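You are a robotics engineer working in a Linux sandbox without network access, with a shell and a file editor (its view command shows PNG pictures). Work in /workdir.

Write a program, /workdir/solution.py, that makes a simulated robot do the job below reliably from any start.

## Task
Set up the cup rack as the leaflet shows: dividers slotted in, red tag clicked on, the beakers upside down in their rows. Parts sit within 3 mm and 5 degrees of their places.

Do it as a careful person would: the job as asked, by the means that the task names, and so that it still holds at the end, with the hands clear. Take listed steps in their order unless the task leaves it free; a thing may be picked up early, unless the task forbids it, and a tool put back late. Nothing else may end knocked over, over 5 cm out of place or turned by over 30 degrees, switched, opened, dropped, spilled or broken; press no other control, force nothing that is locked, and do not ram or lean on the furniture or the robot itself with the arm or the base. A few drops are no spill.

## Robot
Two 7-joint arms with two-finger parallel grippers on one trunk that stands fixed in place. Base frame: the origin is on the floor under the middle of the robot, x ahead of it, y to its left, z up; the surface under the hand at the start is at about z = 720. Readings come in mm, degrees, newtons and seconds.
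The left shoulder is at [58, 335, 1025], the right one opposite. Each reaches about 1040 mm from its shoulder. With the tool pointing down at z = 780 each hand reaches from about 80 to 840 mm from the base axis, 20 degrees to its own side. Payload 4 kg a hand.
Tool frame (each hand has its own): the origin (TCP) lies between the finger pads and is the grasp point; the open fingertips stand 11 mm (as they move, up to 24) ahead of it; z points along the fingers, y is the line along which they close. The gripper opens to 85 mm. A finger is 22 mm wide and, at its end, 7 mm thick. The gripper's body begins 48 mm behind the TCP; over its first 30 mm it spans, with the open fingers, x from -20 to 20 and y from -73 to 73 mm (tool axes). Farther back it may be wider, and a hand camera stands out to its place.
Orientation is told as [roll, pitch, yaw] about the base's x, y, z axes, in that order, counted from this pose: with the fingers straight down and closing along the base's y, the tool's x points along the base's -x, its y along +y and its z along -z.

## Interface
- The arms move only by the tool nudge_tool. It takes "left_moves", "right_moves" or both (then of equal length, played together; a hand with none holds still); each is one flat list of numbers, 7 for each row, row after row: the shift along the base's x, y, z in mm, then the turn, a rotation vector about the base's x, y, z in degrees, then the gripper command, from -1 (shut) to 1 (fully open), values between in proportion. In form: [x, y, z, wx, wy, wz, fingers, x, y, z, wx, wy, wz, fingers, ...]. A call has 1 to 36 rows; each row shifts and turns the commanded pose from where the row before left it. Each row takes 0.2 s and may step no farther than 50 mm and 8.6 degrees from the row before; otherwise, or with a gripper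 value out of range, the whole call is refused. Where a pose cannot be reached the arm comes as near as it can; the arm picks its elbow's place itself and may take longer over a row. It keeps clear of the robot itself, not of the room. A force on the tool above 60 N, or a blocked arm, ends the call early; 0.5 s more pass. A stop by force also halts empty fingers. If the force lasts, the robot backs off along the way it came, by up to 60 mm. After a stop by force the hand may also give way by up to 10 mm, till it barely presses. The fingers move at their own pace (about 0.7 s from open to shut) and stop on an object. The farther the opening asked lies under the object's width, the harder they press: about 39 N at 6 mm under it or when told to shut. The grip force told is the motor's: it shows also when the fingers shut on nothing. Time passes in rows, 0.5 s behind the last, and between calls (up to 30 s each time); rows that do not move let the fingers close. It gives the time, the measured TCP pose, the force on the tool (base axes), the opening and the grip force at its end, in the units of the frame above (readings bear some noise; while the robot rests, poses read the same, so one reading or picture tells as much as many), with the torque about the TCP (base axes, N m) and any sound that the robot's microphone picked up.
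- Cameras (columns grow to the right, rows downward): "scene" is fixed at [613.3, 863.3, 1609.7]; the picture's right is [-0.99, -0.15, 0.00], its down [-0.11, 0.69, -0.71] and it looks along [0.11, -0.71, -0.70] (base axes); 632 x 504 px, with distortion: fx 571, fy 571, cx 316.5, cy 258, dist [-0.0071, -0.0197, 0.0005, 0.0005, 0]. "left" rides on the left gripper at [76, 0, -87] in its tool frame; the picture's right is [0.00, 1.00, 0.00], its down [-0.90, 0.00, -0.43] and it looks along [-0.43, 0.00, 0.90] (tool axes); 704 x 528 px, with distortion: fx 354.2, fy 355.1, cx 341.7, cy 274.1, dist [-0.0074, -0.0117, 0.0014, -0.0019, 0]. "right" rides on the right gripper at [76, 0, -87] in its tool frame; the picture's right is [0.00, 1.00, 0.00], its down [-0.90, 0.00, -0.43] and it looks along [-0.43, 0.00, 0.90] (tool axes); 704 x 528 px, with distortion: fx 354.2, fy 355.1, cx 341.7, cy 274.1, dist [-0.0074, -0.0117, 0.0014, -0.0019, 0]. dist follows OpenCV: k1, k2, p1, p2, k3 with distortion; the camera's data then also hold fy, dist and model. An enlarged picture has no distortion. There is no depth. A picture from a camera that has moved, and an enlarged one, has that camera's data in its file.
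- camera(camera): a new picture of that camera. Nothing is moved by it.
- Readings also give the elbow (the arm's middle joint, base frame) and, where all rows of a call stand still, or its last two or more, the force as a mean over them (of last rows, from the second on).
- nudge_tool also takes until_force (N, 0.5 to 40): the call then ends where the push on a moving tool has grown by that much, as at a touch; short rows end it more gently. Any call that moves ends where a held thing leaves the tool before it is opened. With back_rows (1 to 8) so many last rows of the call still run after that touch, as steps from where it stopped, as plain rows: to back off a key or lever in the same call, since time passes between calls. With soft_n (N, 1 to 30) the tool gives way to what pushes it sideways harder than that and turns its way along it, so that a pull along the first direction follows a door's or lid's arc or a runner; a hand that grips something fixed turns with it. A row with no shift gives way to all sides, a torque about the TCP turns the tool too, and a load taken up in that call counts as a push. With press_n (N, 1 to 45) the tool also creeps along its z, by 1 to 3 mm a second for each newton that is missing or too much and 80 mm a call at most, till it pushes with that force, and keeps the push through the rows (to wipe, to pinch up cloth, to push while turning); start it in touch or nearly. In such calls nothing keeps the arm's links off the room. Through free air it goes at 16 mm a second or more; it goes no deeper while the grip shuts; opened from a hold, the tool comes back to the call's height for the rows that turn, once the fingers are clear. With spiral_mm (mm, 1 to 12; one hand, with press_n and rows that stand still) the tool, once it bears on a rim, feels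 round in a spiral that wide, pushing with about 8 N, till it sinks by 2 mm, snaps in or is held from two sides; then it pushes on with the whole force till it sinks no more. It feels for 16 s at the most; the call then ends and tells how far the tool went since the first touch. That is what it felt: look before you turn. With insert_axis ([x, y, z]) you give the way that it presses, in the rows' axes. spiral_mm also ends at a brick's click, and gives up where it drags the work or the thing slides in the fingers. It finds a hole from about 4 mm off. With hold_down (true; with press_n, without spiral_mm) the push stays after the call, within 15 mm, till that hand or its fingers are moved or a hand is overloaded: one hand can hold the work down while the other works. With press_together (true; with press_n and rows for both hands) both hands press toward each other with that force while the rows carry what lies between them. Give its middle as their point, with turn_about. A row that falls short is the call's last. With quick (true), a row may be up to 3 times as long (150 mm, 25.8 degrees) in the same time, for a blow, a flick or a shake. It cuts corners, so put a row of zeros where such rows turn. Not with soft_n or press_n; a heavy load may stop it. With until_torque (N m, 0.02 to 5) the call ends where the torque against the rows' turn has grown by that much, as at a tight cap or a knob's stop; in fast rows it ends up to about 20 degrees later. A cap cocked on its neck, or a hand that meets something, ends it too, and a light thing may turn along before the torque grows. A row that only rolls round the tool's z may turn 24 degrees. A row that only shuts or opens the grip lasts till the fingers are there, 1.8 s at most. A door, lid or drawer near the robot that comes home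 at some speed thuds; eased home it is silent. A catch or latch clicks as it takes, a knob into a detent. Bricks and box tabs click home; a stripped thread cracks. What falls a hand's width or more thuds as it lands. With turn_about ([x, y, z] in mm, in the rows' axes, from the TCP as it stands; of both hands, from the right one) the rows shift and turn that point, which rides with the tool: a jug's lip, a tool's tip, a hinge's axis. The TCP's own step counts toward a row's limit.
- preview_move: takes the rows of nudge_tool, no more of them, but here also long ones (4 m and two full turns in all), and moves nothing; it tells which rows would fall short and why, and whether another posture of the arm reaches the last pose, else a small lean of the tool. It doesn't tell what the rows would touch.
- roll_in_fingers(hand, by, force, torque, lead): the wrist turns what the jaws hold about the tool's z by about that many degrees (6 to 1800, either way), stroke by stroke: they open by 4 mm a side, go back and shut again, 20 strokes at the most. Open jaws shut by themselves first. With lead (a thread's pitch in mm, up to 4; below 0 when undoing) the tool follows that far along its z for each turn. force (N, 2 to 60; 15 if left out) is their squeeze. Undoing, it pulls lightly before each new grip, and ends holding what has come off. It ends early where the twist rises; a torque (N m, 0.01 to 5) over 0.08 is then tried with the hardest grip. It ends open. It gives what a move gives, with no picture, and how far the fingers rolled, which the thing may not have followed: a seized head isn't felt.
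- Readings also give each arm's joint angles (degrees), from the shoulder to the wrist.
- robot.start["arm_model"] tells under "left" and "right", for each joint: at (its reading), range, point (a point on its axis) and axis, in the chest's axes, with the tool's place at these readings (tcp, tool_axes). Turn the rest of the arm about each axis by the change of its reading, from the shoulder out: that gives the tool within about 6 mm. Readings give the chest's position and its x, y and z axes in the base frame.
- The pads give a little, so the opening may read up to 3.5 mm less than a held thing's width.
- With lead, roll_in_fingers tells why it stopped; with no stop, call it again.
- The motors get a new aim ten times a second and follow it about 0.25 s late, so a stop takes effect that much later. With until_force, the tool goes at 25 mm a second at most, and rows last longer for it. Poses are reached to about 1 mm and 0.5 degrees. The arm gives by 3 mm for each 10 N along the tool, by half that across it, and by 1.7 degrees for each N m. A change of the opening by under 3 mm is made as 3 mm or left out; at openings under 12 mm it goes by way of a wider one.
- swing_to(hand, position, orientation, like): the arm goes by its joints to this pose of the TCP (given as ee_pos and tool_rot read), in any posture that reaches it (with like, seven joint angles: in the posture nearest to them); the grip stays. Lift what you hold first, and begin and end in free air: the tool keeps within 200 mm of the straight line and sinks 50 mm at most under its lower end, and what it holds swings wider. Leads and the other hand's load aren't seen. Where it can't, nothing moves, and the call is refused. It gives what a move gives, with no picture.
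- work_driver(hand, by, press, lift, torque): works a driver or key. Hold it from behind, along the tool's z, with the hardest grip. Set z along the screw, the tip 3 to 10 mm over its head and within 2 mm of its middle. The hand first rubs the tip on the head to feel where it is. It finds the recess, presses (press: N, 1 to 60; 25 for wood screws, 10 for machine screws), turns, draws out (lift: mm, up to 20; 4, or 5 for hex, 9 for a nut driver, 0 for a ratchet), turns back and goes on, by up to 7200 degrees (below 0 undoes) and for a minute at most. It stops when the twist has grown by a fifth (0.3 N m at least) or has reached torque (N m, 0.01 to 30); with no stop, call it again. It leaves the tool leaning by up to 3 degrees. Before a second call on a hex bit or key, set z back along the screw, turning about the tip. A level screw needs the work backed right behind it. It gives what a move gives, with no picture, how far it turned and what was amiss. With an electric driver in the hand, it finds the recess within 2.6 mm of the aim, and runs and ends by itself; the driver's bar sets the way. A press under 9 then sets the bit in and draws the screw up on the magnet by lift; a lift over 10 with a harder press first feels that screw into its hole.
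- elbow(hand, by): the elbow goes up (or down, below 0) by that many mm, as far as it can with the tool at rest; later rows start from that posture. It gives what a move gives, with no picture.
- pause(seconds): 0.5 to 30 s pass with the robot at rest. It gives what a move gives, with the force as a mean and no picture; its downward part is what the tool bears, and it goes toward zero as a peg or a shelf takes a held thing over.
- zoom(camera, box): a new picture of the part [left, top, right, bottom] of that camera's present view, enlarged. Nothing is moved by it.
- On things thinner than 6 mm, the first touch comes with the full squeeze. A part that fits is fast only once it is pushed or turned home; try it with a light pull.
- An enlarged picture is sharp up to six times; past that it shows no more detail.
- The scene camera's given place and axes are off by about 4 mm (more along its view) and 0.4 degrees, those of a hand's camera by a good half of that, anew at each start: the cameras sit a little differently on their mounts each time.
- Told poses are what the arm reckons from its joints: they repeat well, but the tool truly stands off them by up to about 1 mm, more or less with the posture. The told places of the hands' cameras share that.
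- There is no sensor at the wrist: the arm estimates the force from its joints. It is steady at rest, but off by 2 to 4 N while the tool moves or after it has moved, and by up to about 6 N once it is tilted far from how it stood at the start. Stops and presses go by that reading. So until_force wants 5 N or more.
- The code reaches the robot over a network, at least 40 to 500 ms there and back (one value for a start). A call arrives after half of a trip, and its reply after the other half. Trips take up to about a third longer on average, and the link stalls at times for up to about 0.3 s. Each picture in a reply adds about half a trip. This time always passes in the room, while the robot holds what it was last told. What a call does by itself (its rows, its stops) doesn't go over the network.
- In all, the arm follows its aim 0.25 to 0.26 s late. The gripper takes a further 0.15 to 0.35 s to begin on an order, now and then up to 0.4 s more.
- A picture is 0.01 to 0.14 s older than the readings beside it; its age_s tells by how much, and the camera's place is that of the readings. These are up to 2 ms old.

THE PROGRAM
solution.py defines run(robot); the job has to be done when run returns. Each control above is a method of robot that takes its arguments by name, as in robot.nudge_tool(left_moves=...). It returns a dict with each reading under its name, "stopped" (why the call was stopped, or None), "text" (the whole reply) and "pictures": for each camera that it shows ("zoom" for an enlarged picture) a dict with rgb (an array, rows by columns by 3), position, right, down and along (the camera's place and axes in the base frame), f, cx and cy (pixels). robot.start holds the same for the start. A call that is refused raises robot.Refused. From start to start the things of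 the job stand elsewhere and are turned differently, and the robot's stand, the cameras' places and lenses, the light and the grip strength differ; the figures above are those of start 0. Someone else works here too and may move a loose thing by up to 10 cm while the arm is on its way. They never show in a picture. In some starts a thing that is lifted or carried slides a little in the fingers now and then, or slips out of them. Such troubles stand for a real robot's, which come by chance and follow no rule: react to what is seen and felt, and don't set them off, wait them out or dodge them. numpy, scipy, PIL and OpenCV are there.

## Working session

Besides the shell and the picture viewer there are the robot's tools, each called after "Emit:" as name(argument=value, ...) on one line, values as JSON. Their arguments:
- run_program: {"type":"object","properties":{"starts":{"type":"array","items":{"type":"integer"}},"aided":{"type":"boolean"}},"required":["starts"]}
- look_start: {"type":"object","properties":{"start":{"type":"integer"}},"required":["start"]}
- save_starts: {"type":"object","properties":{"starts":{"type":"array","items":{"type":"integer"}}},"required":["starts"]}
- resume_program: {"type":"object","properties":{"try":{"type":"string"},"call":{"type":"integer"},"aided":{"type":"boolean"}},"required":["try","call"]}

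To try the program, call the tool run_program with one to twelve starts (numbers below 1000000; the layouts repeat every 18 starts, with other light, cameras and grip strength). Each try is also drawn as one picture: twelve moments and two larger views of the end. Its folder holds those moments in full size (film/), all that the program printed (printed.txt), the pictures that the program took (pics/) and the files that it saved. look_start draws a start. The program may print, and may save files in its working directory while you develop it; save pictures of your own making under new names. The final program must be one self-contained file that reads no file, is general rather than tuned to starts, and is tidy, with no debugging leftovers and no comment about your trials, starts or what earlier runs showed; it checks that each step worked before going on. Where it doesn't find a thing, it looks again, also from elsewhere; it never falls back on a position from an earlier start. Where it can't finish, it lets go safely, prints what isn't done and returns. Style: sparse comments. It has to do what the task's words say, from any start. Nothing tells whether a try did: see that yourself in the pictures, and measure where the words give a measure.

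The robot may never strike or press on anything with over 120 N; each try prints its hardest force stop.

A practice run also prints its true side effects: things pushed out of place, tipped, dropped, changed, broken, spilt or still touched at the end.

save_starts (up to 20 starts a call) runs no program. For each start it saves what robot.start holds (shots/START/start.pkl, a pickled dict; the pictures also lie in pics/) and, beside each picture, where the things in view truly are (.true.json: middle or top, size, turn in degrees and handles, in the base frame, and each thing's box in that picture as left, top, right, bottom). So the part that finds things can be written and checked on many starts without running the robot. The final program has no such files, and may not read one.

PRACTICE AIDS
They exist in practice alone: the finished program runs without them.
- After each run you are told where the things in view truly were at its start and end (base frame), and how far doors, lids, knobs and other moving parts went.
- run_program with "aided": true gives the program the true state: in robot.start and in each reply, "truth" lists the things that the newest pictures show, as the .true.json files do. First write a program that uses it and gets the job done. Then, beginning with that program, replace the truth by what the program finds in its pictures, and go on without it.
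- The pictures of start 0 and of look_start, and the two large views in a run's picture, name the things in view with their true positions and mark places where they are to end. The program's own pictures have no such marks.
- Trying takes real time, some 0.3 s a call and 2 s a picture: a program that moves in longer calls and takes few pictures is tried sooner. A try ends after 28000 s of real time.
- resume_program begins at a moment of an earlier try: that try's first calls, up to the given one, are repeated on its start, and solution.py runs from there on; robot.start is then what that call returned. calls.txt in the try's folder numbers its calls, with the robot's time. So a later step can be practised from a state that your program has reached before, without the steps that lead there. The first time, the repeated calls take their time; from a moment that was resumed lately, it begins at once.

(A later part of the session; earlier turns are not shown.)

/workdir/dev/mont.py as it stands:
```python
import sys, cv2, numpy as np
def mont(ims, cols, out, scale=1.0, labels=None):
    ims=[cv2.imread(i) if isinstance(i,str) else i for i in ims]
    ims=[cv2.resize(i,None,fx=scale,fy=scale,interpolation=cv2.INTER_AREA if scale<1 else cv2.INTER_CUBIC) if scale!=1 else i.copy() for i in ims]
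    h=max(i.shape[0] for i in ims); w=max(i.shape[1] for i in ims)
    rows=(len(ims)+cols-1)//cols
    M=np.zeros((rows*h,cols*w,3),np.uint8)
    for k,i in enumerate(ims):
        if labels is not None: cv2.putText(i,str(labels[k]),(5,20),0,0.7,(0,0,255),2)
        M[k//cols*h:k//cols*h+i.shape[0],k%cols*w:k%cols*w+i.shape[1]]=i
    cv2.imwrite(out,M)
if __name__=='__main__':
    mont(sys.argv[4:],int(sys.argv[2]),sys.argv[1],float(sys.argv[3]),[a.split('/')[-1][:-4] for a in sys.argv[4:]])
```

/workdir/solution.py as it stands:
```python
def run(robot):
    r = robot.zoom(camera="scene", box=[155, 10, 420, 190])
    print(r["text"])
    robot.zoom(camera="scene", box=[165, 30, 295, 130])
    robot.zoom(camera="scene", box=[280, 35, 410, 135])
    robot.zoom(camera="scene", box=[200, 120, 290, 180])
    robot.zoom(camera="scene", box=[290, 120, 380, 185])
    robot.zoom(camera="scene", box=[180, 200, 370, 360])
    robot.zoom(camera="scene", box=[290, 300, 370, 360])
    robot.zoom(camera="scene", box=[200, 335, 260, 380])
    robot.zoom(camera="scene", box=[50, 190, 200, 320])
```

```bash
cd /workdir; ls -R runs/003_start5 | head -60; cat runs/003_start5/calls.txt; cat runs/003_start5/pics/*zoom.json | head -c 600; python3 dev/mont.py dev/a.png 2 1.3 runs/003_start5/pics/00[2-5]*zoom.png;  python3 dev/mont.py dev/b.png 2 1.3 runs/003_start5/pics/00[6-9]*zoom.png
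```

```text
runs/003_start5:
calls.txt
film
film.png
pics
printed.txt
solution.py

runs/003_start5/film:
00_0s.png
01_0s.png
02_0s.png
03_0s.png
04_0s.png
05_0s.png
06_3s.png
07_3s.png
08_3s.png
09_3s.png
10_3s.png
11_3s.png

runs/003_start5/pics:
000_left.json
000_left.png
000_right.json
000_right.png
000_scene.json
000_scene.png
001_zoom.json
001_zoom.png
002_zoom.json
002_zoom.png
003_zoom.json
003_zoom.png
004_zoom.json
004_zoom.png
005_zoom.json
005_zoom.png
006_zoom.json
006_zoom.png
007_zoom.json
007_zoom.png
008_zoom.json
008_zoom.png
009_zoom.json
009_zoom.png
1 0.1 s zoom
2 0.4 s zoom
3 0.8 s zoom
4 1.0 s zoom
5 1.4 s zoom
6 1.6 s zoom
7 1.9 s zoom
8 2.2 s zoom
9 2.5 s zoom
{"position": [435.9, -109.2, 1768.3], "right": [0.0472, -0.9989, 0.0], "down": [-0.9506, -0.0449, -0.3071], "along": [0.3068, 0.0145, -0.9517], "f": 1328.6, "cx": 385.5, "cy": 624.4, "age_s": 0.079}{"position": [435.9, -109.2, 1768.3], "right": [0.0472, -0.9989, 0.0], "down": [-0.9506, -0.0449, -0.3071], "along": [0.3068, 0.0145, -0.9517], "f": 2706.3, "cx": 736.2, "cy": 1116.0, "age_s": 0.082}{"position": [435.9, -109.2, 1768.3], "right": [0.0472, -0.9989, 0.0], "down": [-0.9506, -0.0449, -0.3071], "along": [0.3068, 0.0145, -0.9517], "f": 2713.3, "cx": 177.4, "cy": 1093.1, "age_s": 0.079}{"po
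```

View /workdir/dev/a.png

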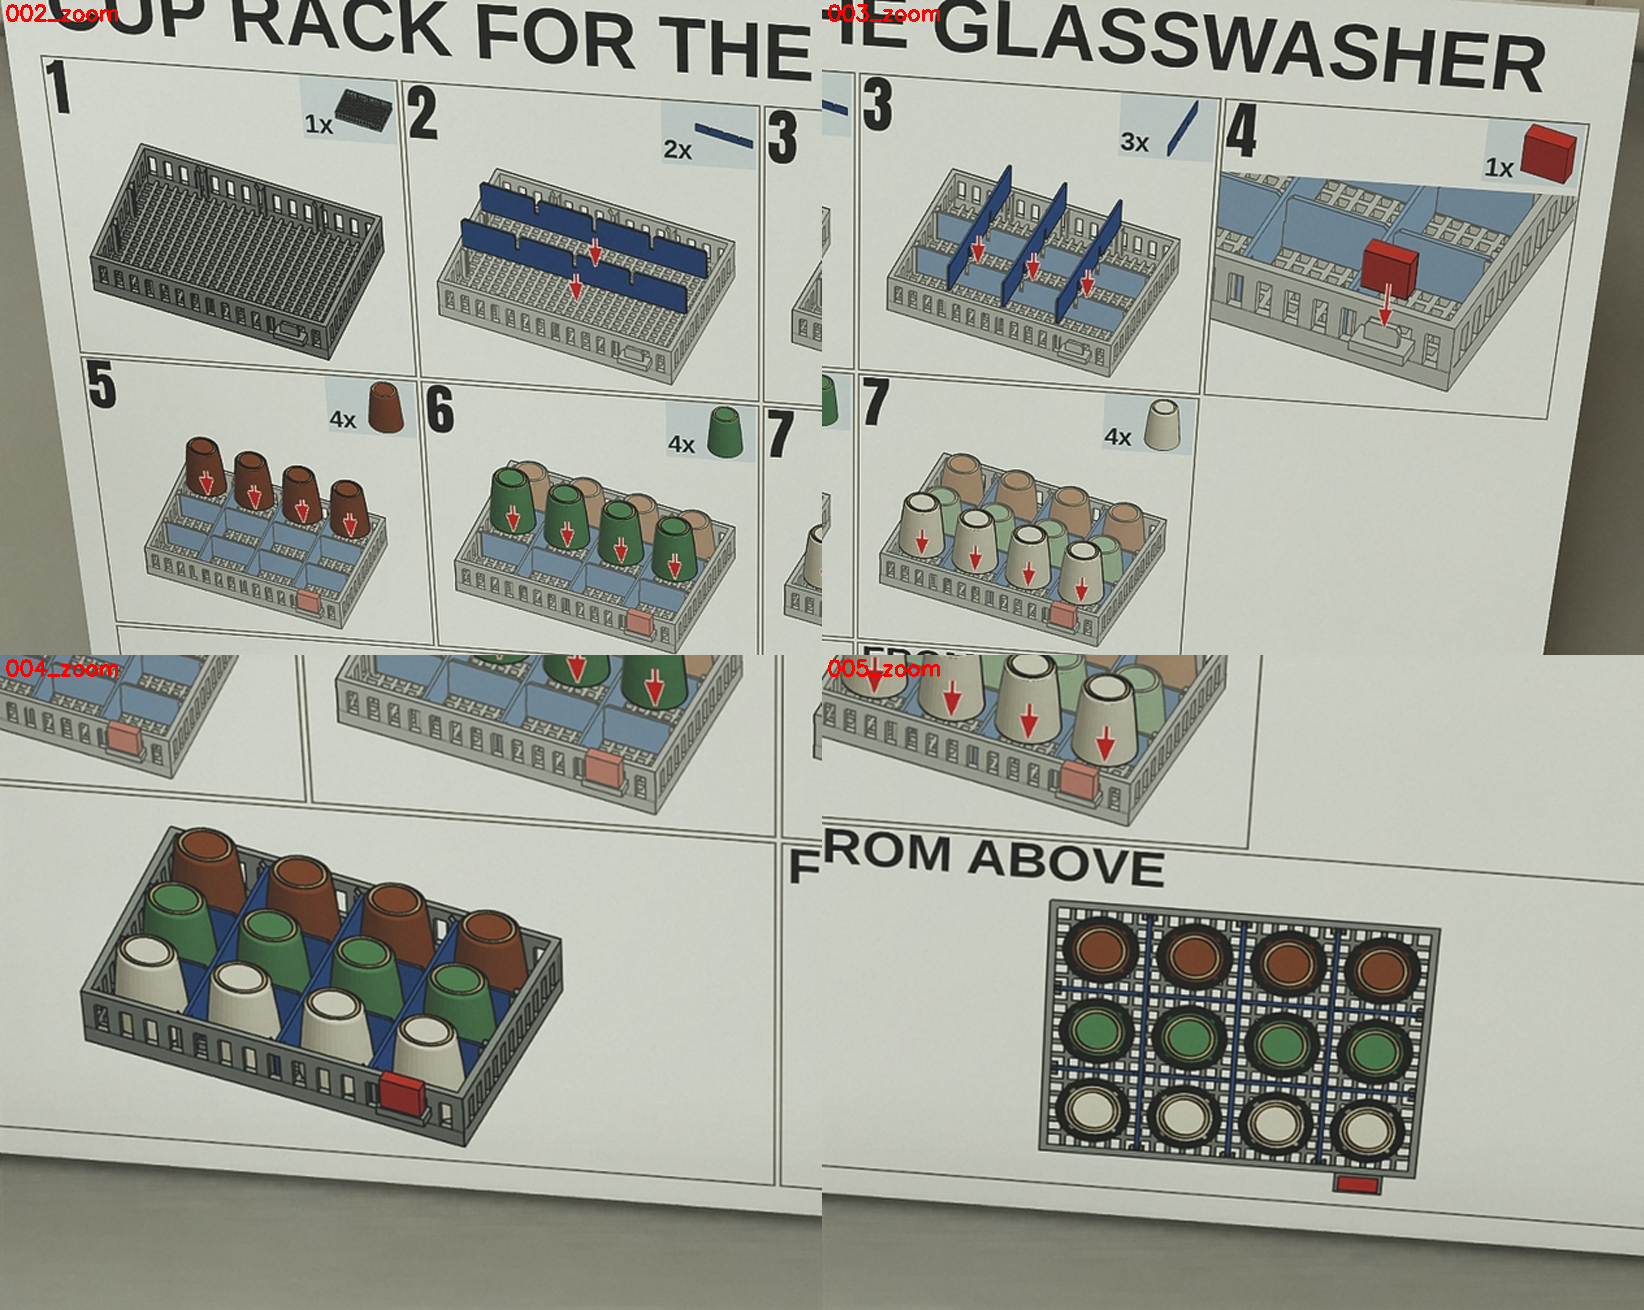

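View /workdir/dev/b.png

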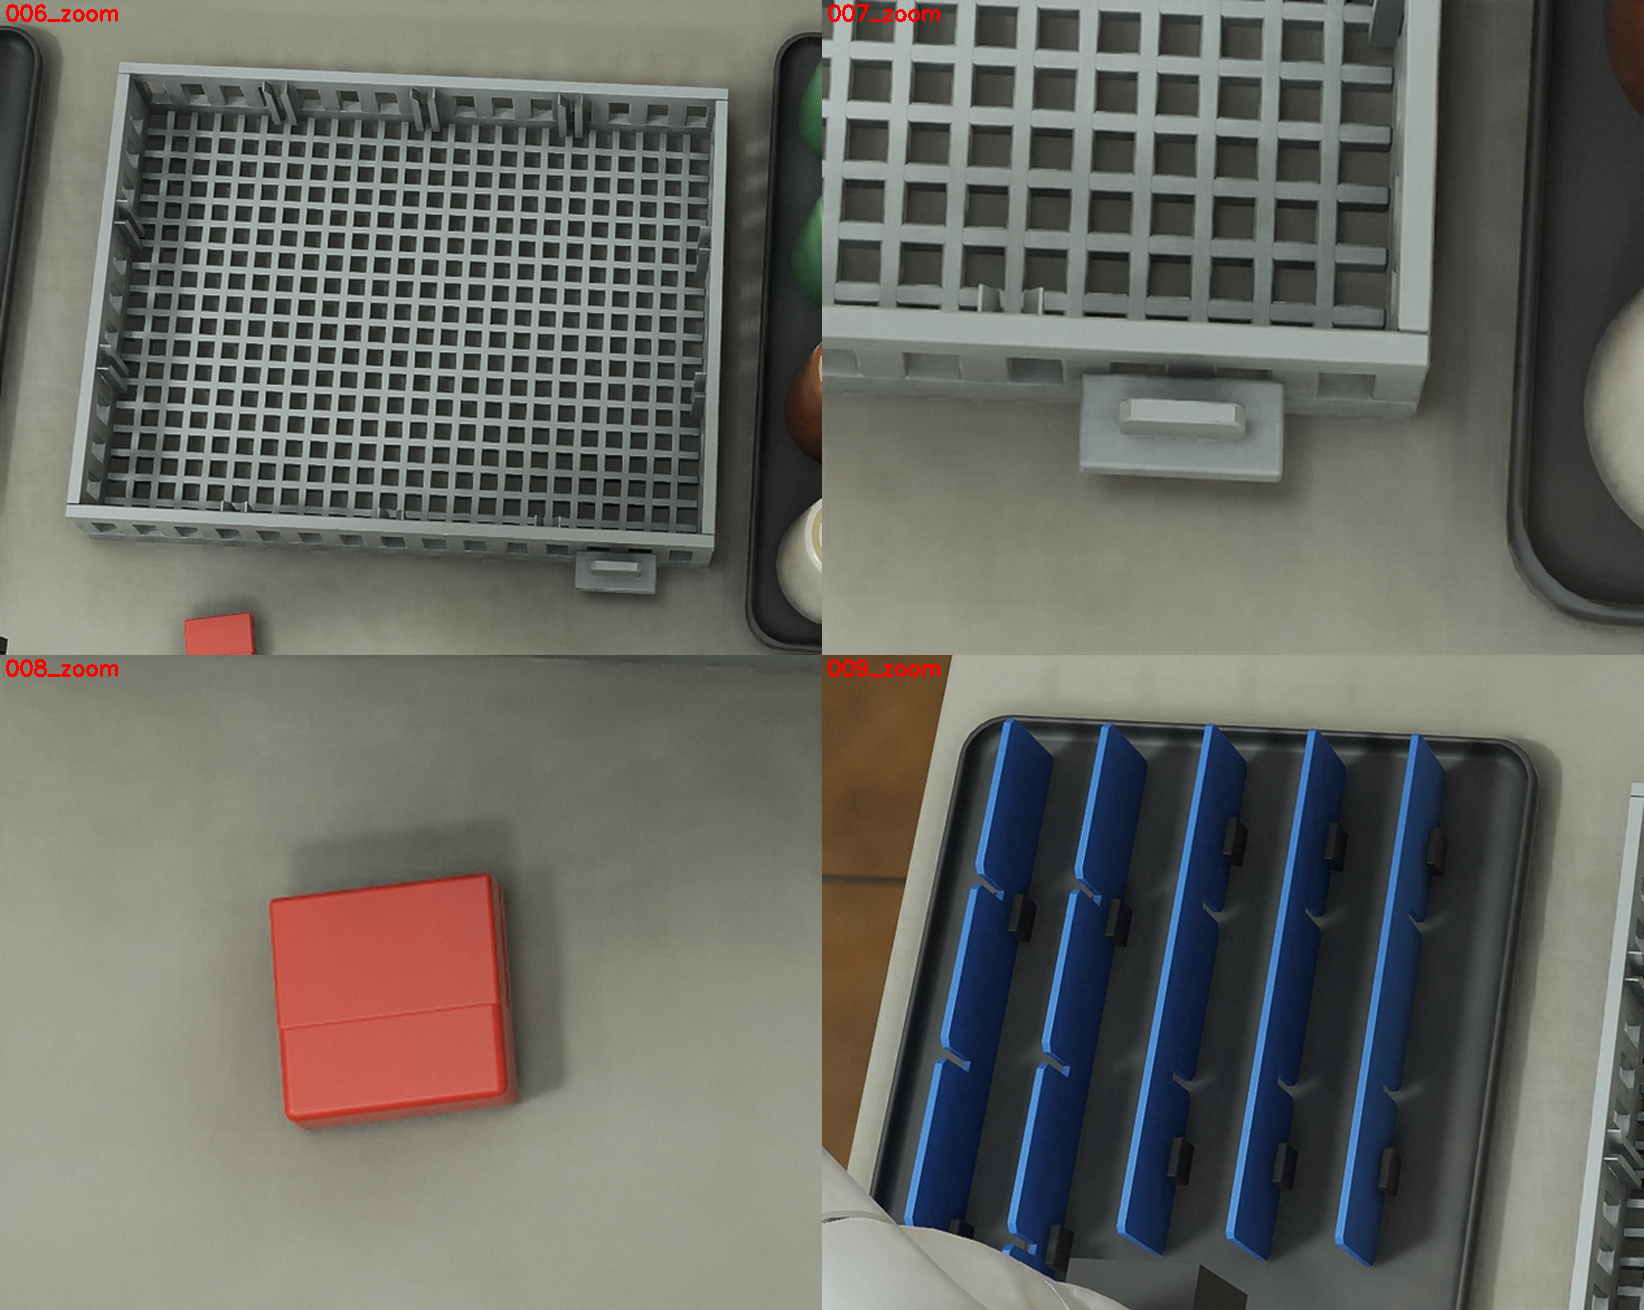

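```bash
cd /workdir; cat > dev/base.py <<'E'
import numpy as np, cv2
from scipy.spatial.transform import Rotation as Rot
R0=np.diag([-1.,1,-1])
def rv(v): return Rot.from_rotvec(np.asarray(v,float),degrees=True).as_matrix()
def rpy2R(a): return Rot.from_euler('xyz',a,degrees=True).as_matrix()@R0
def R2rpy(R): return Rot.from_matrix(R@R0.T).as_euler('xyz',degrees=True)
def tool(yaw,tilt,flip=True):
    R=rv([0,0,yaw])@rv([0,-tilt,0])@R0
    return R@rv([0,0,180]) if flip else R
class Kin:
    def __init__(s,start,side):
        m=start['arm_model'][side]
        s.at=np.array(m['at']); s.rng=np.array(m['range']); c=np.array(start['chest position'])
        s.pt=np.array(m['point'])+c; s.ax=np.array(m['axis']); s.ax/=np.linalg.norm(s.ax,axis=1)[:,None]
        s.tcp=np.array(m['tcp'])+c; s.R=np.array(m['tool_axes']).T
    def fk(s,q):
        R=np.eye(3); t=np.zeros(3); P=[];A=[]
        for i in range(7):
            p=R@s.pt[i]+t; a=R@s.ax[i]; P.append(p);A.append(a)
            Q=cv2.Rodrigues(a*np.radians(q[i]-s.at[i]))[0]
            R=Q@R; t=Q@(t-p)+p
        return R@s.tcp+t,R@s.R,np.array(P),np.array(A)
    def ik(s,p,R,q):
        q=np.array(q,float)
        for it in range(100):
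            p1,R1,P,A=s.fk(q)
            e=np.r_[p-p1,300*cv2.Rodrigues(R@R1.T)[0].ravel()]
            if np.linalg.norm(e)<0.2: return q
            J=np.r_[np.cross(A,p1-P).T,300*A.T]
            d=np.degrees(J.T@np.linalg.solve(J@J.T+400*np.eye(6),e))
            q=np.clip(q+d*min(1,15/np.abs(d).max()),s.rng[:,0]+3,s.rng[:,1]-3)
        return None
def undist(pic,uv):
    uv=np.asarray(uv,float).reshape(-1,1,2)
    K=np.array([[pic['f'],0,pic['cx']],[0,pic.get('fy',pic['f']),pic['cy']],[0,0,1]])
    return cv2.undistortPoints(uv,K,np.array(pic.get('dist',[0]*5),float)).reshape(-1,2)
def axes(pic): return np.array([pic['right'],pic['down'],pic['along']],float).T
def onplane(pic,uv,z):
    d=np.c_[undist(pic,uv),np.ones(len(np.atleast_2d(uv)))]@axes(pic).T
    return np.array(pic['position'])+d*((z-pic['position'][2])/d[:,2:])
def proj(pic,P):
    P=np.asarray(P,float); c=(P-np.array(pic['position']))@axes(pic)
    x=c[...,0]/c[...,2]; y=c[...,1]/c[...,2]
    k1,k2,p1,p2,k3=pic.get('dist',[0]*5); r=x*x+y*y; g=1+k1*r+k2*r*r
    return np.stack([pic['f']*(x*g+2*p1*x*y+p2*(r+2*x*x))+pic['cx'],pic.get('fy',pic['f'])*(y*g+p1*(r+2*y*y)+2*p2*x*y)+pic['cy']],-1)
def ortho(pic,z,x0,x1,y0,y1,s=1.):
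    X,Y=np.meshgrid(np.arange(x1,x0,-s),np.arange(y1,y0,-s),indexing='ij')
    uv=proj(pic,np.stack([X,Y,np.full_like(X,z)],-1)).astype(np.float32)
    return cv2.remap(pic['rgb'],uv[...,0],uv[...,1],cv2.INTER_LINEAR)
def load(path):
    import json
    d=json.load(open(path[:-4]+'.json')); d['rgb']=cv2.imread(path)[...,::-1].copy(); return d
E
cd dev; python3 - <<'E'
from base import *
from mont import mont
import pickle
ims=[]
for i in range(18):
    d=pickle.load(open(f'../shots/{i}/start.pkl','rb'))
    print(i,d['left_ee_pos'],d['left_tool_rot'],d['right_ee_pos'],d['right_tool_rot'],d['chest position'],d['left_joint angles'],d['right_joint angles'])
    im=ortho(d['pictures']['scene'],730.,400.,1100.,-700.,550.,2.)[...,::-1].copy()
    for x in range(400,1101,100): cv2.line(im,(0,(1100-x)//2),(1000,(1100-x)//2),(0,255,255),1)
    for y in range(-700,551,100): cv2.line(im,((550-y)//2,0),((550-y)//2,500),(0,255,255) if y else (0,0,255),1)
    ims.append(im)
mont(ims,3,'a.png',1,list(range(18)))
k=Kin(d,'left'); p,R,P,A=k.fk(np.zeros(7)); print(P.round(1),A.round(2),p,R.round(2))
k=Kin(d,'right'); p,R,P,A=k.fk(np.zeros(7)); print(P.round(1),A.round(2),p,R.round(2))
E
```

```text
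0 [442.2, 609.4, 1065.4] [0.0, -0.1, 0.0] [564.5, -272.5, 977.3] [0.0, 0.0, 0.0] [-0.1, 0.0, 1024.7] [-23.6, 22.8, 19.8, 75.1, -7.6, 83.3, -137.0] [-17.3, 36.4, -42.3, 77.9, 24.4, 74.9, 154.4]
1 [451.3, 89.0, 1058.3] [0.0, 0.0, 0.0] [535.6, -326.2, 991.1] [0.0, -0.1, 0.0] [-0.0, 0.1, 1024.6] [17.1, 22.5, -22.0, 77.8, 8.3, 81.3, 141.2] [31.1, 30.4, 49.6, 85.6, -23.5, 74.7, -159.2]
2 [534.4, 96.3, 979.1] [0.0, 0.0, 0.0] [534.9, -414.8, 982.0] [0.3, -0.2, -0.2] [-0.0, 0.3, 1024.6] [10.0, 36.1, -29.6, 73.0, 17.5, 75.3, 140.8] [20.5, 32.3, 51.1, 85.3, -25.9, 74.6, -147.1]
3 [537.2, 83.5, 981.9] [0.0, -0.1, 0.0] [584.5, -394.7, 973.3] [0.0, 0.0, 0.0] [-0.1, 0.1, 1024.6] [12.8, 36.6, -27.0, 70.9, 16.2, 76.2, 140.9] [25.3, 44.0, 64.7, 76.3, -39.2, 83.3, -143.1]
4 [524.2, 141.8, 967.3] [0.0, 0.0, 0.0] [475.4, -263.3, 999.1] [0.1, -0.1, 0.1] [0.0, -0.1, 1024.9] [4.0, 33.0, -30.1, 80.8, 16.8, 70.7, 144.4] [-20.7, 23.1, -42.1, 93.0, 16.2, 70.0, 155.4]
5 [520.3, 156.8, 974.2] [0.0, 0.0, 0.0] [552.7, -443.6, 1007.6] [0.0, 0.0, 0.0] [-0.0, 0.1, 1024.8] [-4.4, 34.5, -42.5, 81.7, 23.7, 72.9, 140.0] [21.6, 39.4, 66.2, 77.3, -35.6, 85.3, -138.1]
6 [454.7, 68.2, 1075.1] [0.0, 0.0, 0.1] [527.4, -338.4, 999.3] [0.0, 0.0, 0.1] [-0.1, 0.1, 1024.8] [23.5, 23.5, -15.9, 72.4, 6.3, 85.0, 141.2] [30.2, 28.8, 49.7, 86.2, -22.4, 75.3, -158.2]
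7 [538.1, -74.4, 1020.5] [0.0, 0.0, 0.0] [345.8, -463.6, 1007.0] [0.0, 0.0, 0.0] [0.2, 0.1, 1024.6] [41.4, 48.0, 4.1, 37.7, -3.1, 94.4, 141.2] [-1.0, 3.5, 26.0, 110.9, -1.7, 66.0, -152.3]
8 [373.7, 40.9, 1041.5] [0.0, 0.0, 0.0] [475.6, -262.2, 1045.1] [0.0, 0.0, 0.0] [0.0, -0.0, 1024.6] [24.1, 18.9, -25.5, 86.6, 8.2, 76.4, 129.6] [-28.6, 25.2, -56.9, 86.5, 21.2, 79.8, 150.5]
9 [535.0, 94.4, 1006.8] [0.0, 0.0, 0.1] [463.1, -422.6, 1072.3] [-0.1, 0.0, 0.0] [-0.1, 0.0, 1024.6] [9.9, 35.4, -30.8, 69.3, 17.5, 79.8, 140.9] [27.7, 19.0, 57.4, 86.6, -16.0, 83.1, -149.8]
10 [456.0, 57.7, 989.4] [0.0, 0.1, 0.1] [474.9, -475.5, 1068.1] [0.0, 0.0, 0.0] [0.0, 0.1, 1024.7] [21.6, 27.6, -20.1, 82.9, 9.6, 71.3, 137.3] [15.5, 22.3, 52.6, 82.2, -17.7, 84.1, -143.2]
11 [538.2, 75.7, 1006.3] [0.0, 0.0, 0.1] [429.1, -334.3, 1059.6] [0.1, -0.1, 0.0] [0.1, 0.0, 1024.9] [11.3, 37.5, -32.9, 66.4, 19.5, 81.3, 138.4] [121.1, -41.5, 77.0, 96.2, 40.4, 93.7, 135.1]
12 [537.7, 79.9, 987.6] [0.0, -0.1, 0.1] [546.7, -431.0, 1031.2] [0.0, 0.0, 0.0] [0.1, 0.1, 1024.9] [12.4, 37.0, -28.9, 69.6, 17.3, 77.5, 139.9] [23.7, 37.4, 67.3, 76.0, -34.2, 88.0, -140.0]
13 [456.4, 55.5, 972.7] [0.0, 0.0, 0.0] [526.8, -339.7, 983.8] [0.0, -0.1, 0.0] [0.1, -0.1, 1024.8] [21.5, 28.7, -20.4, 84.5, 10.3, 68.7, 136.6] [30.0, 29.6, 49.4, 88.2, -23.1, 72.8, -157.4]
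14 [535.7, 94.6, 1018.1] [0.0, 0.0, 0.0] [536.5, -365.0, 1025.8] [0.0, 0.0, 0.0] [-0.0, -0.0, 1024.7] [10.0, 35.2, -31.2, 67.5, 17.6, 81.8, 141.1] [28.5, 30.4, 54.7, 80.8, -24.7, 81.3, -153.9]
15 [372.6, -50.5, 994.8] [0.0, 0.0, 0.0] [167.8, -662.9, 999.8] [0.0, 0.2, 0.2] [-0.1, 0.1, 1024.8] [45.0, 27.7, -8.7, 80.0, 4.2, 72.6, 126.1] [-57.7, 8.7, 16.6, 106.3, -2.5, 65.4, -104.6]
16 [538.9, 71.2, 1074.2] [0.0, 0.0, 0.0] [511.0, -450.1, 978.7] [0.0, 0.0, 0.0] [0.1, -0.1, 1024.7] [18.2, 34.9, -21.8, 55.1, 12.3, 92.0, 144.0] [16.5, 30.0, 49.8, 88.9, -23.7, 72.2, -143.2]
17 [453.2, 77.2, 1069.5] [0.0, 0.0, 0.0] [448.3, -438.4, 1066.6] [0.0, -0.1, 0.0] [-0.0, 0.2, 1024.8] [18.8, 23.3, -21.7, 74.5, 8.5, 83.8, 140.1] [26.0, 17.2, 56.6, 89.3, -14.5, 81.2, -148.3]
[[  60.   330.2  896.4]
 [  60.   335.6 1024.8]
 [  60.   342.  1235.2]
 [  60.   335.5 1445.6]
 [  59.9  329.2 1654.1]
 [  59.9  329.  1760. ]
 [  59.9  328.9 1927.5]] [[ 0.  0. -1.]
 [-0.  1.  0.]
 [ 0. -0.  1.]
 [ 0.  1.  0.]
 [ 0.  0.  1.]
 [ 0.  1. -0.]
 [ 0.  0.  1.]] [  59.82932963  328.82424365 2069.48352026] [[-1.  0.  0.]
 [-0. -1.  0.]
 [ 0.  0.  1.]]
[[  60.  -329.8  896.4]
 [  60.1 -335.2 1024.8]
 [  60.  -341.6 1235.1]
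 [  60.  -335.2 1445.5]
 [  59.9 -328.8 1654. ]
 [  59.9 -328.7 1759.9]
 [  60.  -328.5 1927.4]] [[ 0.  0.  1.]
 [ 0.  1.  0.]
 [-0.  0. -1.]
 [ 0.  1.  0.]
 [ 0. -0. -1.]
 [ 0.  1.  0.]
 [ 0.  0. -1.]] [  59.98985287 -328.51214013 2069.42155064] [[-1. -0. -0.]
 [ 0. -1. -0.]
 [-0. -0.  1.]]
```

View /workdir/dev/a.png

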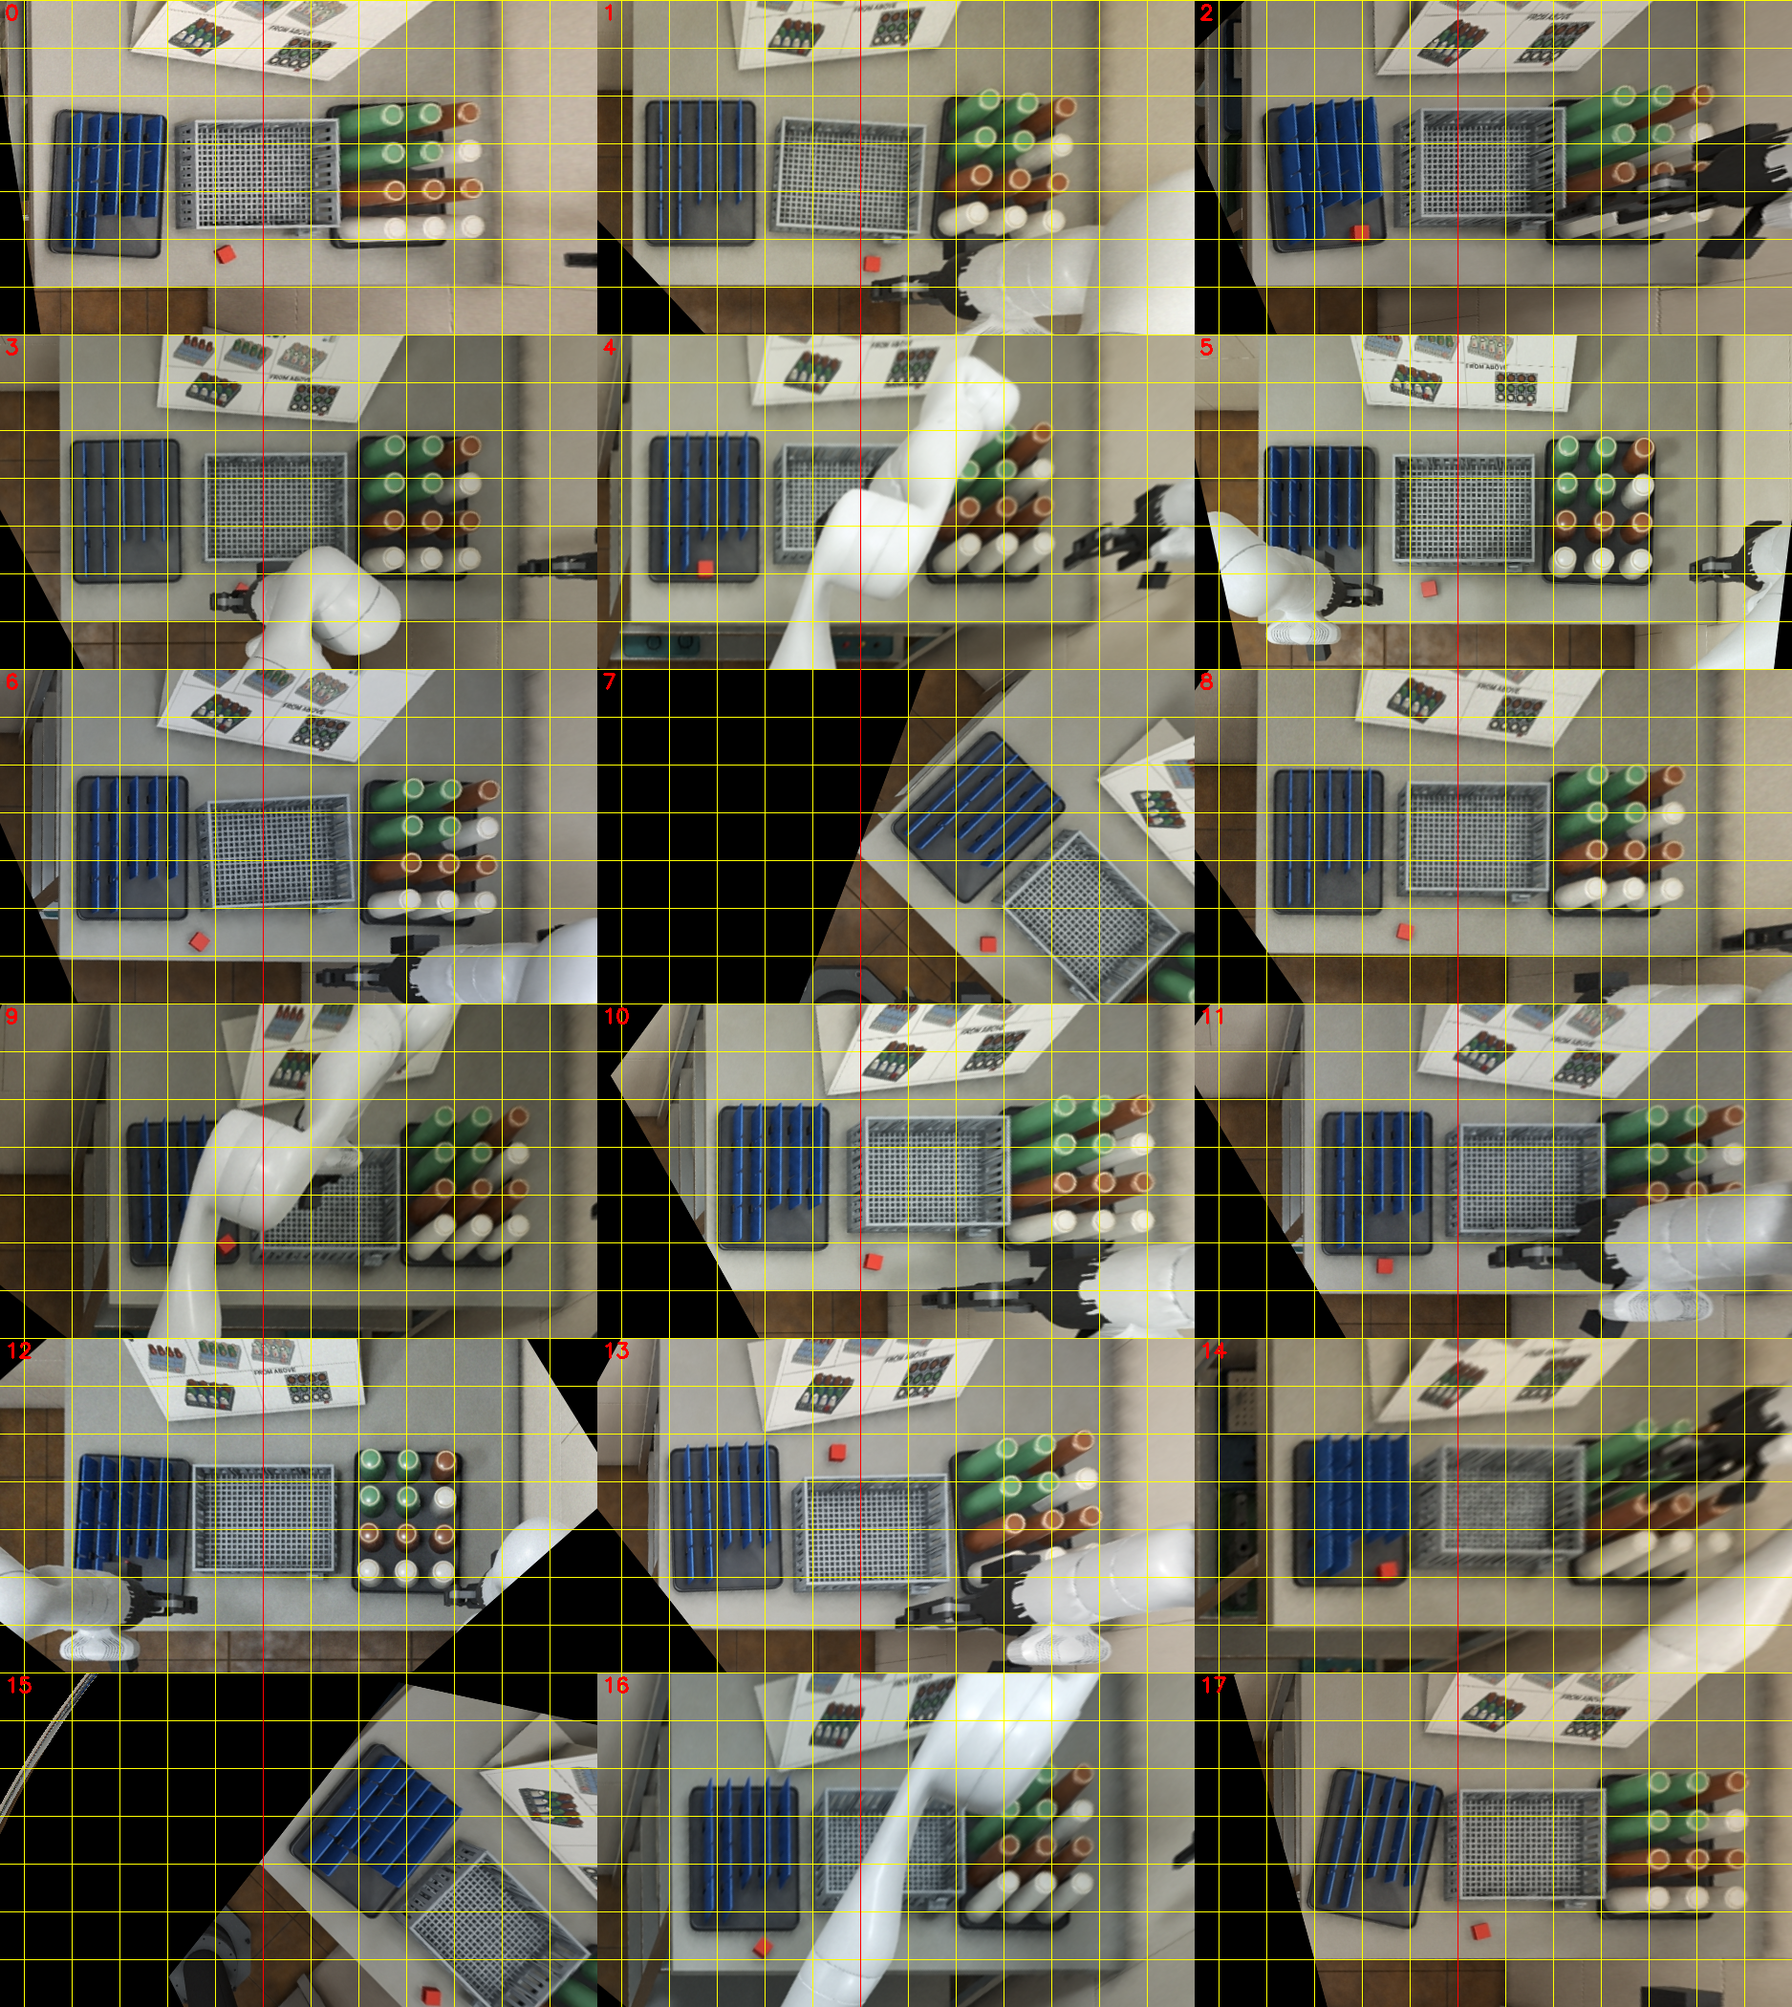

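```bash
cd /workdir/dev; python3 - <<'E'
from base import *
from mont import mont
import pickle
ims=[]
for i in (7,15):
    d=pickle.load(open(f'../shots/{i}/start.pkl','rb'))
    im=ortho(d['pictures']['scene'],730.,0.,1200.,-1200.,200.,2.)[...,::-1].copy()
    for x in range(0,1201,100): cv2.line(im,(0,(1200-x)//2),(1000,(1200-x)//2),(0,255,255) if x%500 else (0,0,255),1)
    for y in range(-1200,201,100): cv2.line(im,((200-y)//2,0),((200-y)//2,700),(0,255,255) if y%500 else (0,0,255),1)
    ims.append(im)
mont(ims,2,'a.png',1,[7,15])
E
```

```text
(no output)
```

View /workdir/dev/a.png

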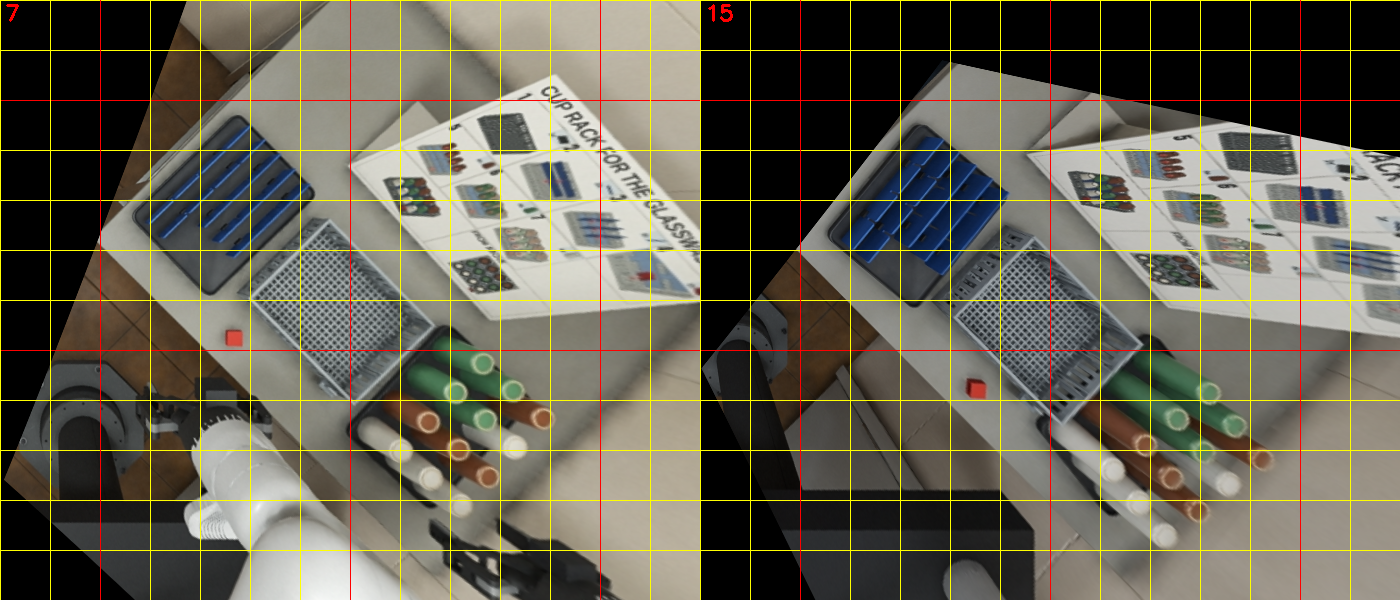

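```bash
cd /workdir; cat > dev/mv.py <<'E'
def pose(r,side): return np.array(r[side+'_ee_pos']),rpy2R(r[side+'_tool_rot'])
class Bot:
    def __init__(s,robot): s.robot=robot; s.r=robot.start; s.g={'left':1,'right':1}
    def go(s,side,p,R=None,g=None,step=40,**kw):
        p0,Ra=pose(s.r,side)
        if R is None: R=Ra
        if g is not None: s.g[side]=g
        w=Rot.from_matrix(R@Ra.T).as_rotvec(degrees=True); d=np.array(p)-p0
        n=int(max(1,np.ceil(np.linalg.norm(d)/step),np.ceil(np.linalg.norm(w)/8)))
        row=[float(v) for v in np.r_[d/n,w/n,s.g[side]]]
        s.r=s.robot.nudge_tool(**{side+'_moves':row*n},**kw)
        p1,R1=pose(s.r,side)
        print('go',side,np.round(p,1),'err',(p1-p).round(1),Rot.from_matrix(R1@R.T).as_rotvec(degrees=True).round(2),s.r['stopped'],s.r[side+'_ft_force'],s.r[side+'_gripper_width'],s.r[side+'_joint angles'],list(s.r['pictures']))
        return s.r
    def swing(s,side,p,R,like=None):
        kw={'like':[float(v) for v in like]} if like is not None else {}
        s.r=s.robot.swing_to(hand=side,position=[float(v) for v in p],orientation=[float(v) for v in R2rpy(R)],**kw)
        p1,R1=pose(s.r,side)
        print('swing',side,np.round(p,1),'err',(p1-p).round(1),Rot.from_matrix(R1@R.T).as_rotvec(degrees=True).round(2),s.r['stopped'],s.r[side+'_joint angles'],s.r['clock'])
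        return s.r
    def zoom(s,side,P,half):
        pic=s.robot.camera(camera=side)['pictures'][side]
        u,v=proj(pic,P)
        return s.robot.zoom(camera=side,box=[int(u-half*4/3),int(v-half),int(u+half*4/3),int(v+half)])
E
cat > dev/e1.py <<'E'
import time
def run(robot):
    b=Bot(robot)
    t=time.time()
    r=b.swing('left',[640,20,960],tool(0,25)); print(r['text'],time.time()-t)
    r=b.swing('right',[640,-330,960],tool(0,25)); print(time.time()-t)
    robot.camera(camera='left'); print(time.time()-t)
    robot.camera(camera='right')
    r=b.go('left',[690,280,940]); print(r['text'],time.time()-t)
    r=b.go('right',[700,-40,900]); print(time.time()-t)
    robot.camera(camera='right')
    b.go('right',[540,-110,830])
    b.swing('right',[500,-60,900],tool(90,70))
    b.go('left',[500,280,900],tool(0,0))
    robot.camera(camera='right')
    b.go('left',[500,280,900],tool(0,0),g=-1)
    robot.camera(camera='right')
    b.go('left',[500,280,900],tool(90,0),g=-1)
    robot.camera(camera='right')
    b.go('left',[500,280,900],tool(90,0),g=0.2)
    robot.camera(camera='right')
    b.go('left',[500,280,900],tool(90,0),g=1)
    robot.camera(camera='right')
    print(time.time()-t)
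E
cat dev/base.py dev/mv.py dev/e1.py > solution.py
```

```text
(no output)
```

Emit:
run_program(starts=[8], aided=true)

```text
start 8: the program ran to its end; ended at 41 s after 19 calls; force stops 0; side effects: none; picture: runs/004_start8/film.png
truly, at the start (base frame, mm): cup rack middle [717.0, -16.0, 747.0], turned -90.0 degrees; long divider middle [727.0, 356.0, 747.0], turned 180.0 degrees; long divider middle [727.0, 318.0, 747.0], turned 180.0 degrees; short divider middle [763.0, 278.0, 747.0], turned 180.0 degrees; short divider middle [763.0, 238.0, 747.0], turned 180.0 degrees; short divider middle [763.0, 198.0, 747.0], turned 180.0 degrees; espresso beaker middle [617.0, -306.0, 763.0], turned 0.0 degrees; espresso beaker middle [617.0, -232.0, 763.0], turned 0.0 degrees; espresso beaker middle [763.0, -380.0, 763.0], turned 0.0 degrees; espresso beaker middle [617.0, -380.0, 763.0], turned 0.0 degrees; espresso beaker middle [836.0, -306.0, 763.0], turned 0.0 degrees; espresso beaker middle [836.0, -232.0, 763.0], turned 0.0 degrees; espresso beaker middle [763.0, -306.0, 763.0], turned 0.0 degrees; espresso beaker middle [763.0, -232.0, 763.0], turned 0.0 degrees; espresso beaker middle [690.0, -306.0, 763.0], turned 0.0 degrees; espresso beaker middle [690.0, -232.0, 763.0], turned 0.0 degrees
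truly, at the end (base frame, mm): cup rack middle [717.0, -16.0, 747.0], turned -90.0 degrees; long divider middle [727.0, 356.0, 747.0], turned 180.0 degrees; long divider middle [727.0, 318.0, 747.0], turned 180.0 degrees; short divider middle [763.0, 278.0, 747.0], turned 180.0 degrees; short divider middle [763.0, 238.0, 747.0], turned 180.0 degrees; short divider middle [763.0, 198.0, 747.0], turned 180.0 degrees; espresso beaker middle [617.0, -306.0, 763.0], turned 0.0 degrees; espresso beaker middle [617.0, -232.0, 763.0], turned 0.0 degrees; espresso beaker middle [763.0, -380.0, 763.0], turned 0.0 degrees; espresso beaker middle [617.0, -380.0, 763.0], turned 0.0 degrees; espresso beaker middle [836.0, -306.0, 763.0], turned 0.0 degrees; espresso beaker middle [836.0, -232.0, 763.0], turned 0.0 degrees; espresso beaker middle [763.0, -306.0, 763.0], turned 0.0 degrees; espresso beaker middle [763.0, -232.0, 763.0], turned 0.0 degrees; espresso beaker middle [690.0, -306.0, 763.0], turned 0.0 degrees; espresso beaker middle [690.0, -232.0, 763.0], turned 0.0 degrees
joint angles: [-28.6, 25.2, -56.9, 86.5, 21.2, 79.8, 150.5]
right_elbow: [209.0, -421.2, 1407.9]
chest position: [0.0, -0.0, 1024.6]
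chest axes: [[1.0, 0.0, 0.0], [0.0, 1.0, 0.0], [0.0, 0.0, 1.0]] 4.760055065155029
swing right [ 640 -330  960] err [ 0.   0.3 -0.3] [-0.   0.3  0.1] None [30.2, 30.4, 45.9, 96.9, -38.4, 41.0, 32.0] 14.6
8.633273839950562
9.542075872421265
go left [690 280 940] err [-0.2 -0.2  0.1] [ 0.  -0.  -0.2] None [-0.2, -0.4, -0.7] 85.2 [31.7, 38.0, 44.2, 88.0, -39.8, 42.5, 25.4] []
clock: 17.3
left_ee_pos: [689.8, 279.8, 940.1]
left_tool_rot: [0.3, 24.9, 180.0]
left_ft_force: [-0.2, -0.4, -0.7]
left_torque: [0.09, -0.05, 0.12]
left_gripper_width: 85.2
left_grip_force: 0.0
left_joint angles: [31.7, 38.0, 44.2, 88.0, -39.8, 42.5, 25.4]
left_elbow: [287.0, 198.3, 1354.2]
right_ee_pos: [640.0, -329.7, 959.7]
right_tool_rot: [0.0, 24.8, -179.9]
right_ft_force: [1.5, 0.7, -2.6]
right_torque: [-0.18, 0.02, -0.16]
right_gripper_width: 85.2
right_grip_force: 0.1
right_joint angles: [30.2, 30.4, 45.9, 96.9, -38.5, 41.0, 32.1]
right_elbow: [251.1, -227.0, 1385.9]
left joints allow a turn about the tool's z of: [220.0, -220.0]
chest position: [0.0, -0.0, 1024.6]
chest axes: [[1.0, 0.0, 0.0], [0.0, 1.0, 0.0], [0.0, 0.0, 1.0]] 11.477570295333862
go right [700 -40 900] err [0.2 0.3 0.4] [ 0.  -0.2 -0.1] None [0.9, -0.8, -2.7] 85.2 [53.1, 53.1, 50.5, 70.9, -38.0, 48.7, -4.6] []
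12.766545057296753
go right [ 540 -110  830] err [ 0.6 -1.  -0.7] [0.09 0.   0.04] None [2.2, -0.4, -2.0] 85.2 [59.4, 39.4, 40.5, 113.0, -45.3, 16.9, 10.8] []
swing right [500 -60 900] err [-18.2 -15.2 -72.7] [-25.41 -15.16  19.16] stopped (right hand): the arm was blocked (upper arm on something outside); the commanded pose is now the measured one [-23.7, 57.7, -48.7, 101.6, -6.6, 34.7, 113.0] 28.4
go left [500 280 900] err [ 0.5 -0.2  0.2] [ 0.2 -0.1 -0.2] None [-0.5, 0.0, 0.3] 85.2 [38.2, 32.9, 47.7, 101.1, -27.8, 58.4, 20.0] []
go left [500 280 900] err [ 0.2 -0.3 -0.3] [-0.2  0.1  0.1] None [-0.6, 0.0, -0.1] 0.8 [37.7, 32.9, 47.4, 101.0, -28.0, 58.7, 20.1] []
go left [500 280 900] err [-0.6 -0.6 -0.6] [0.2 0.  0. ] None [0.2, -0.1, -0.1] 0.0 [49.3, 43.2, 71.2, 101.6, -43.9, 68.5, -55.0] []
go left [500 280 900] err [-0.1  0.3  0.5] [-0.1  0.1 -0.1] None [0.7, -1.1, 0.6] 51.1 [48.8, 43.1, 70.9, 101.3, -43.8, 69.0, -54.9] []
go left [500 280 900] err [0.3 0.  0.1] [-0.1  0.2 -0.1] None [0.2, -1.1, 0.6] 85.2 [48.7, 43.1, 70.9, 101.2, -43.9, 69.0, -54.9] []
30.785856008529663
```

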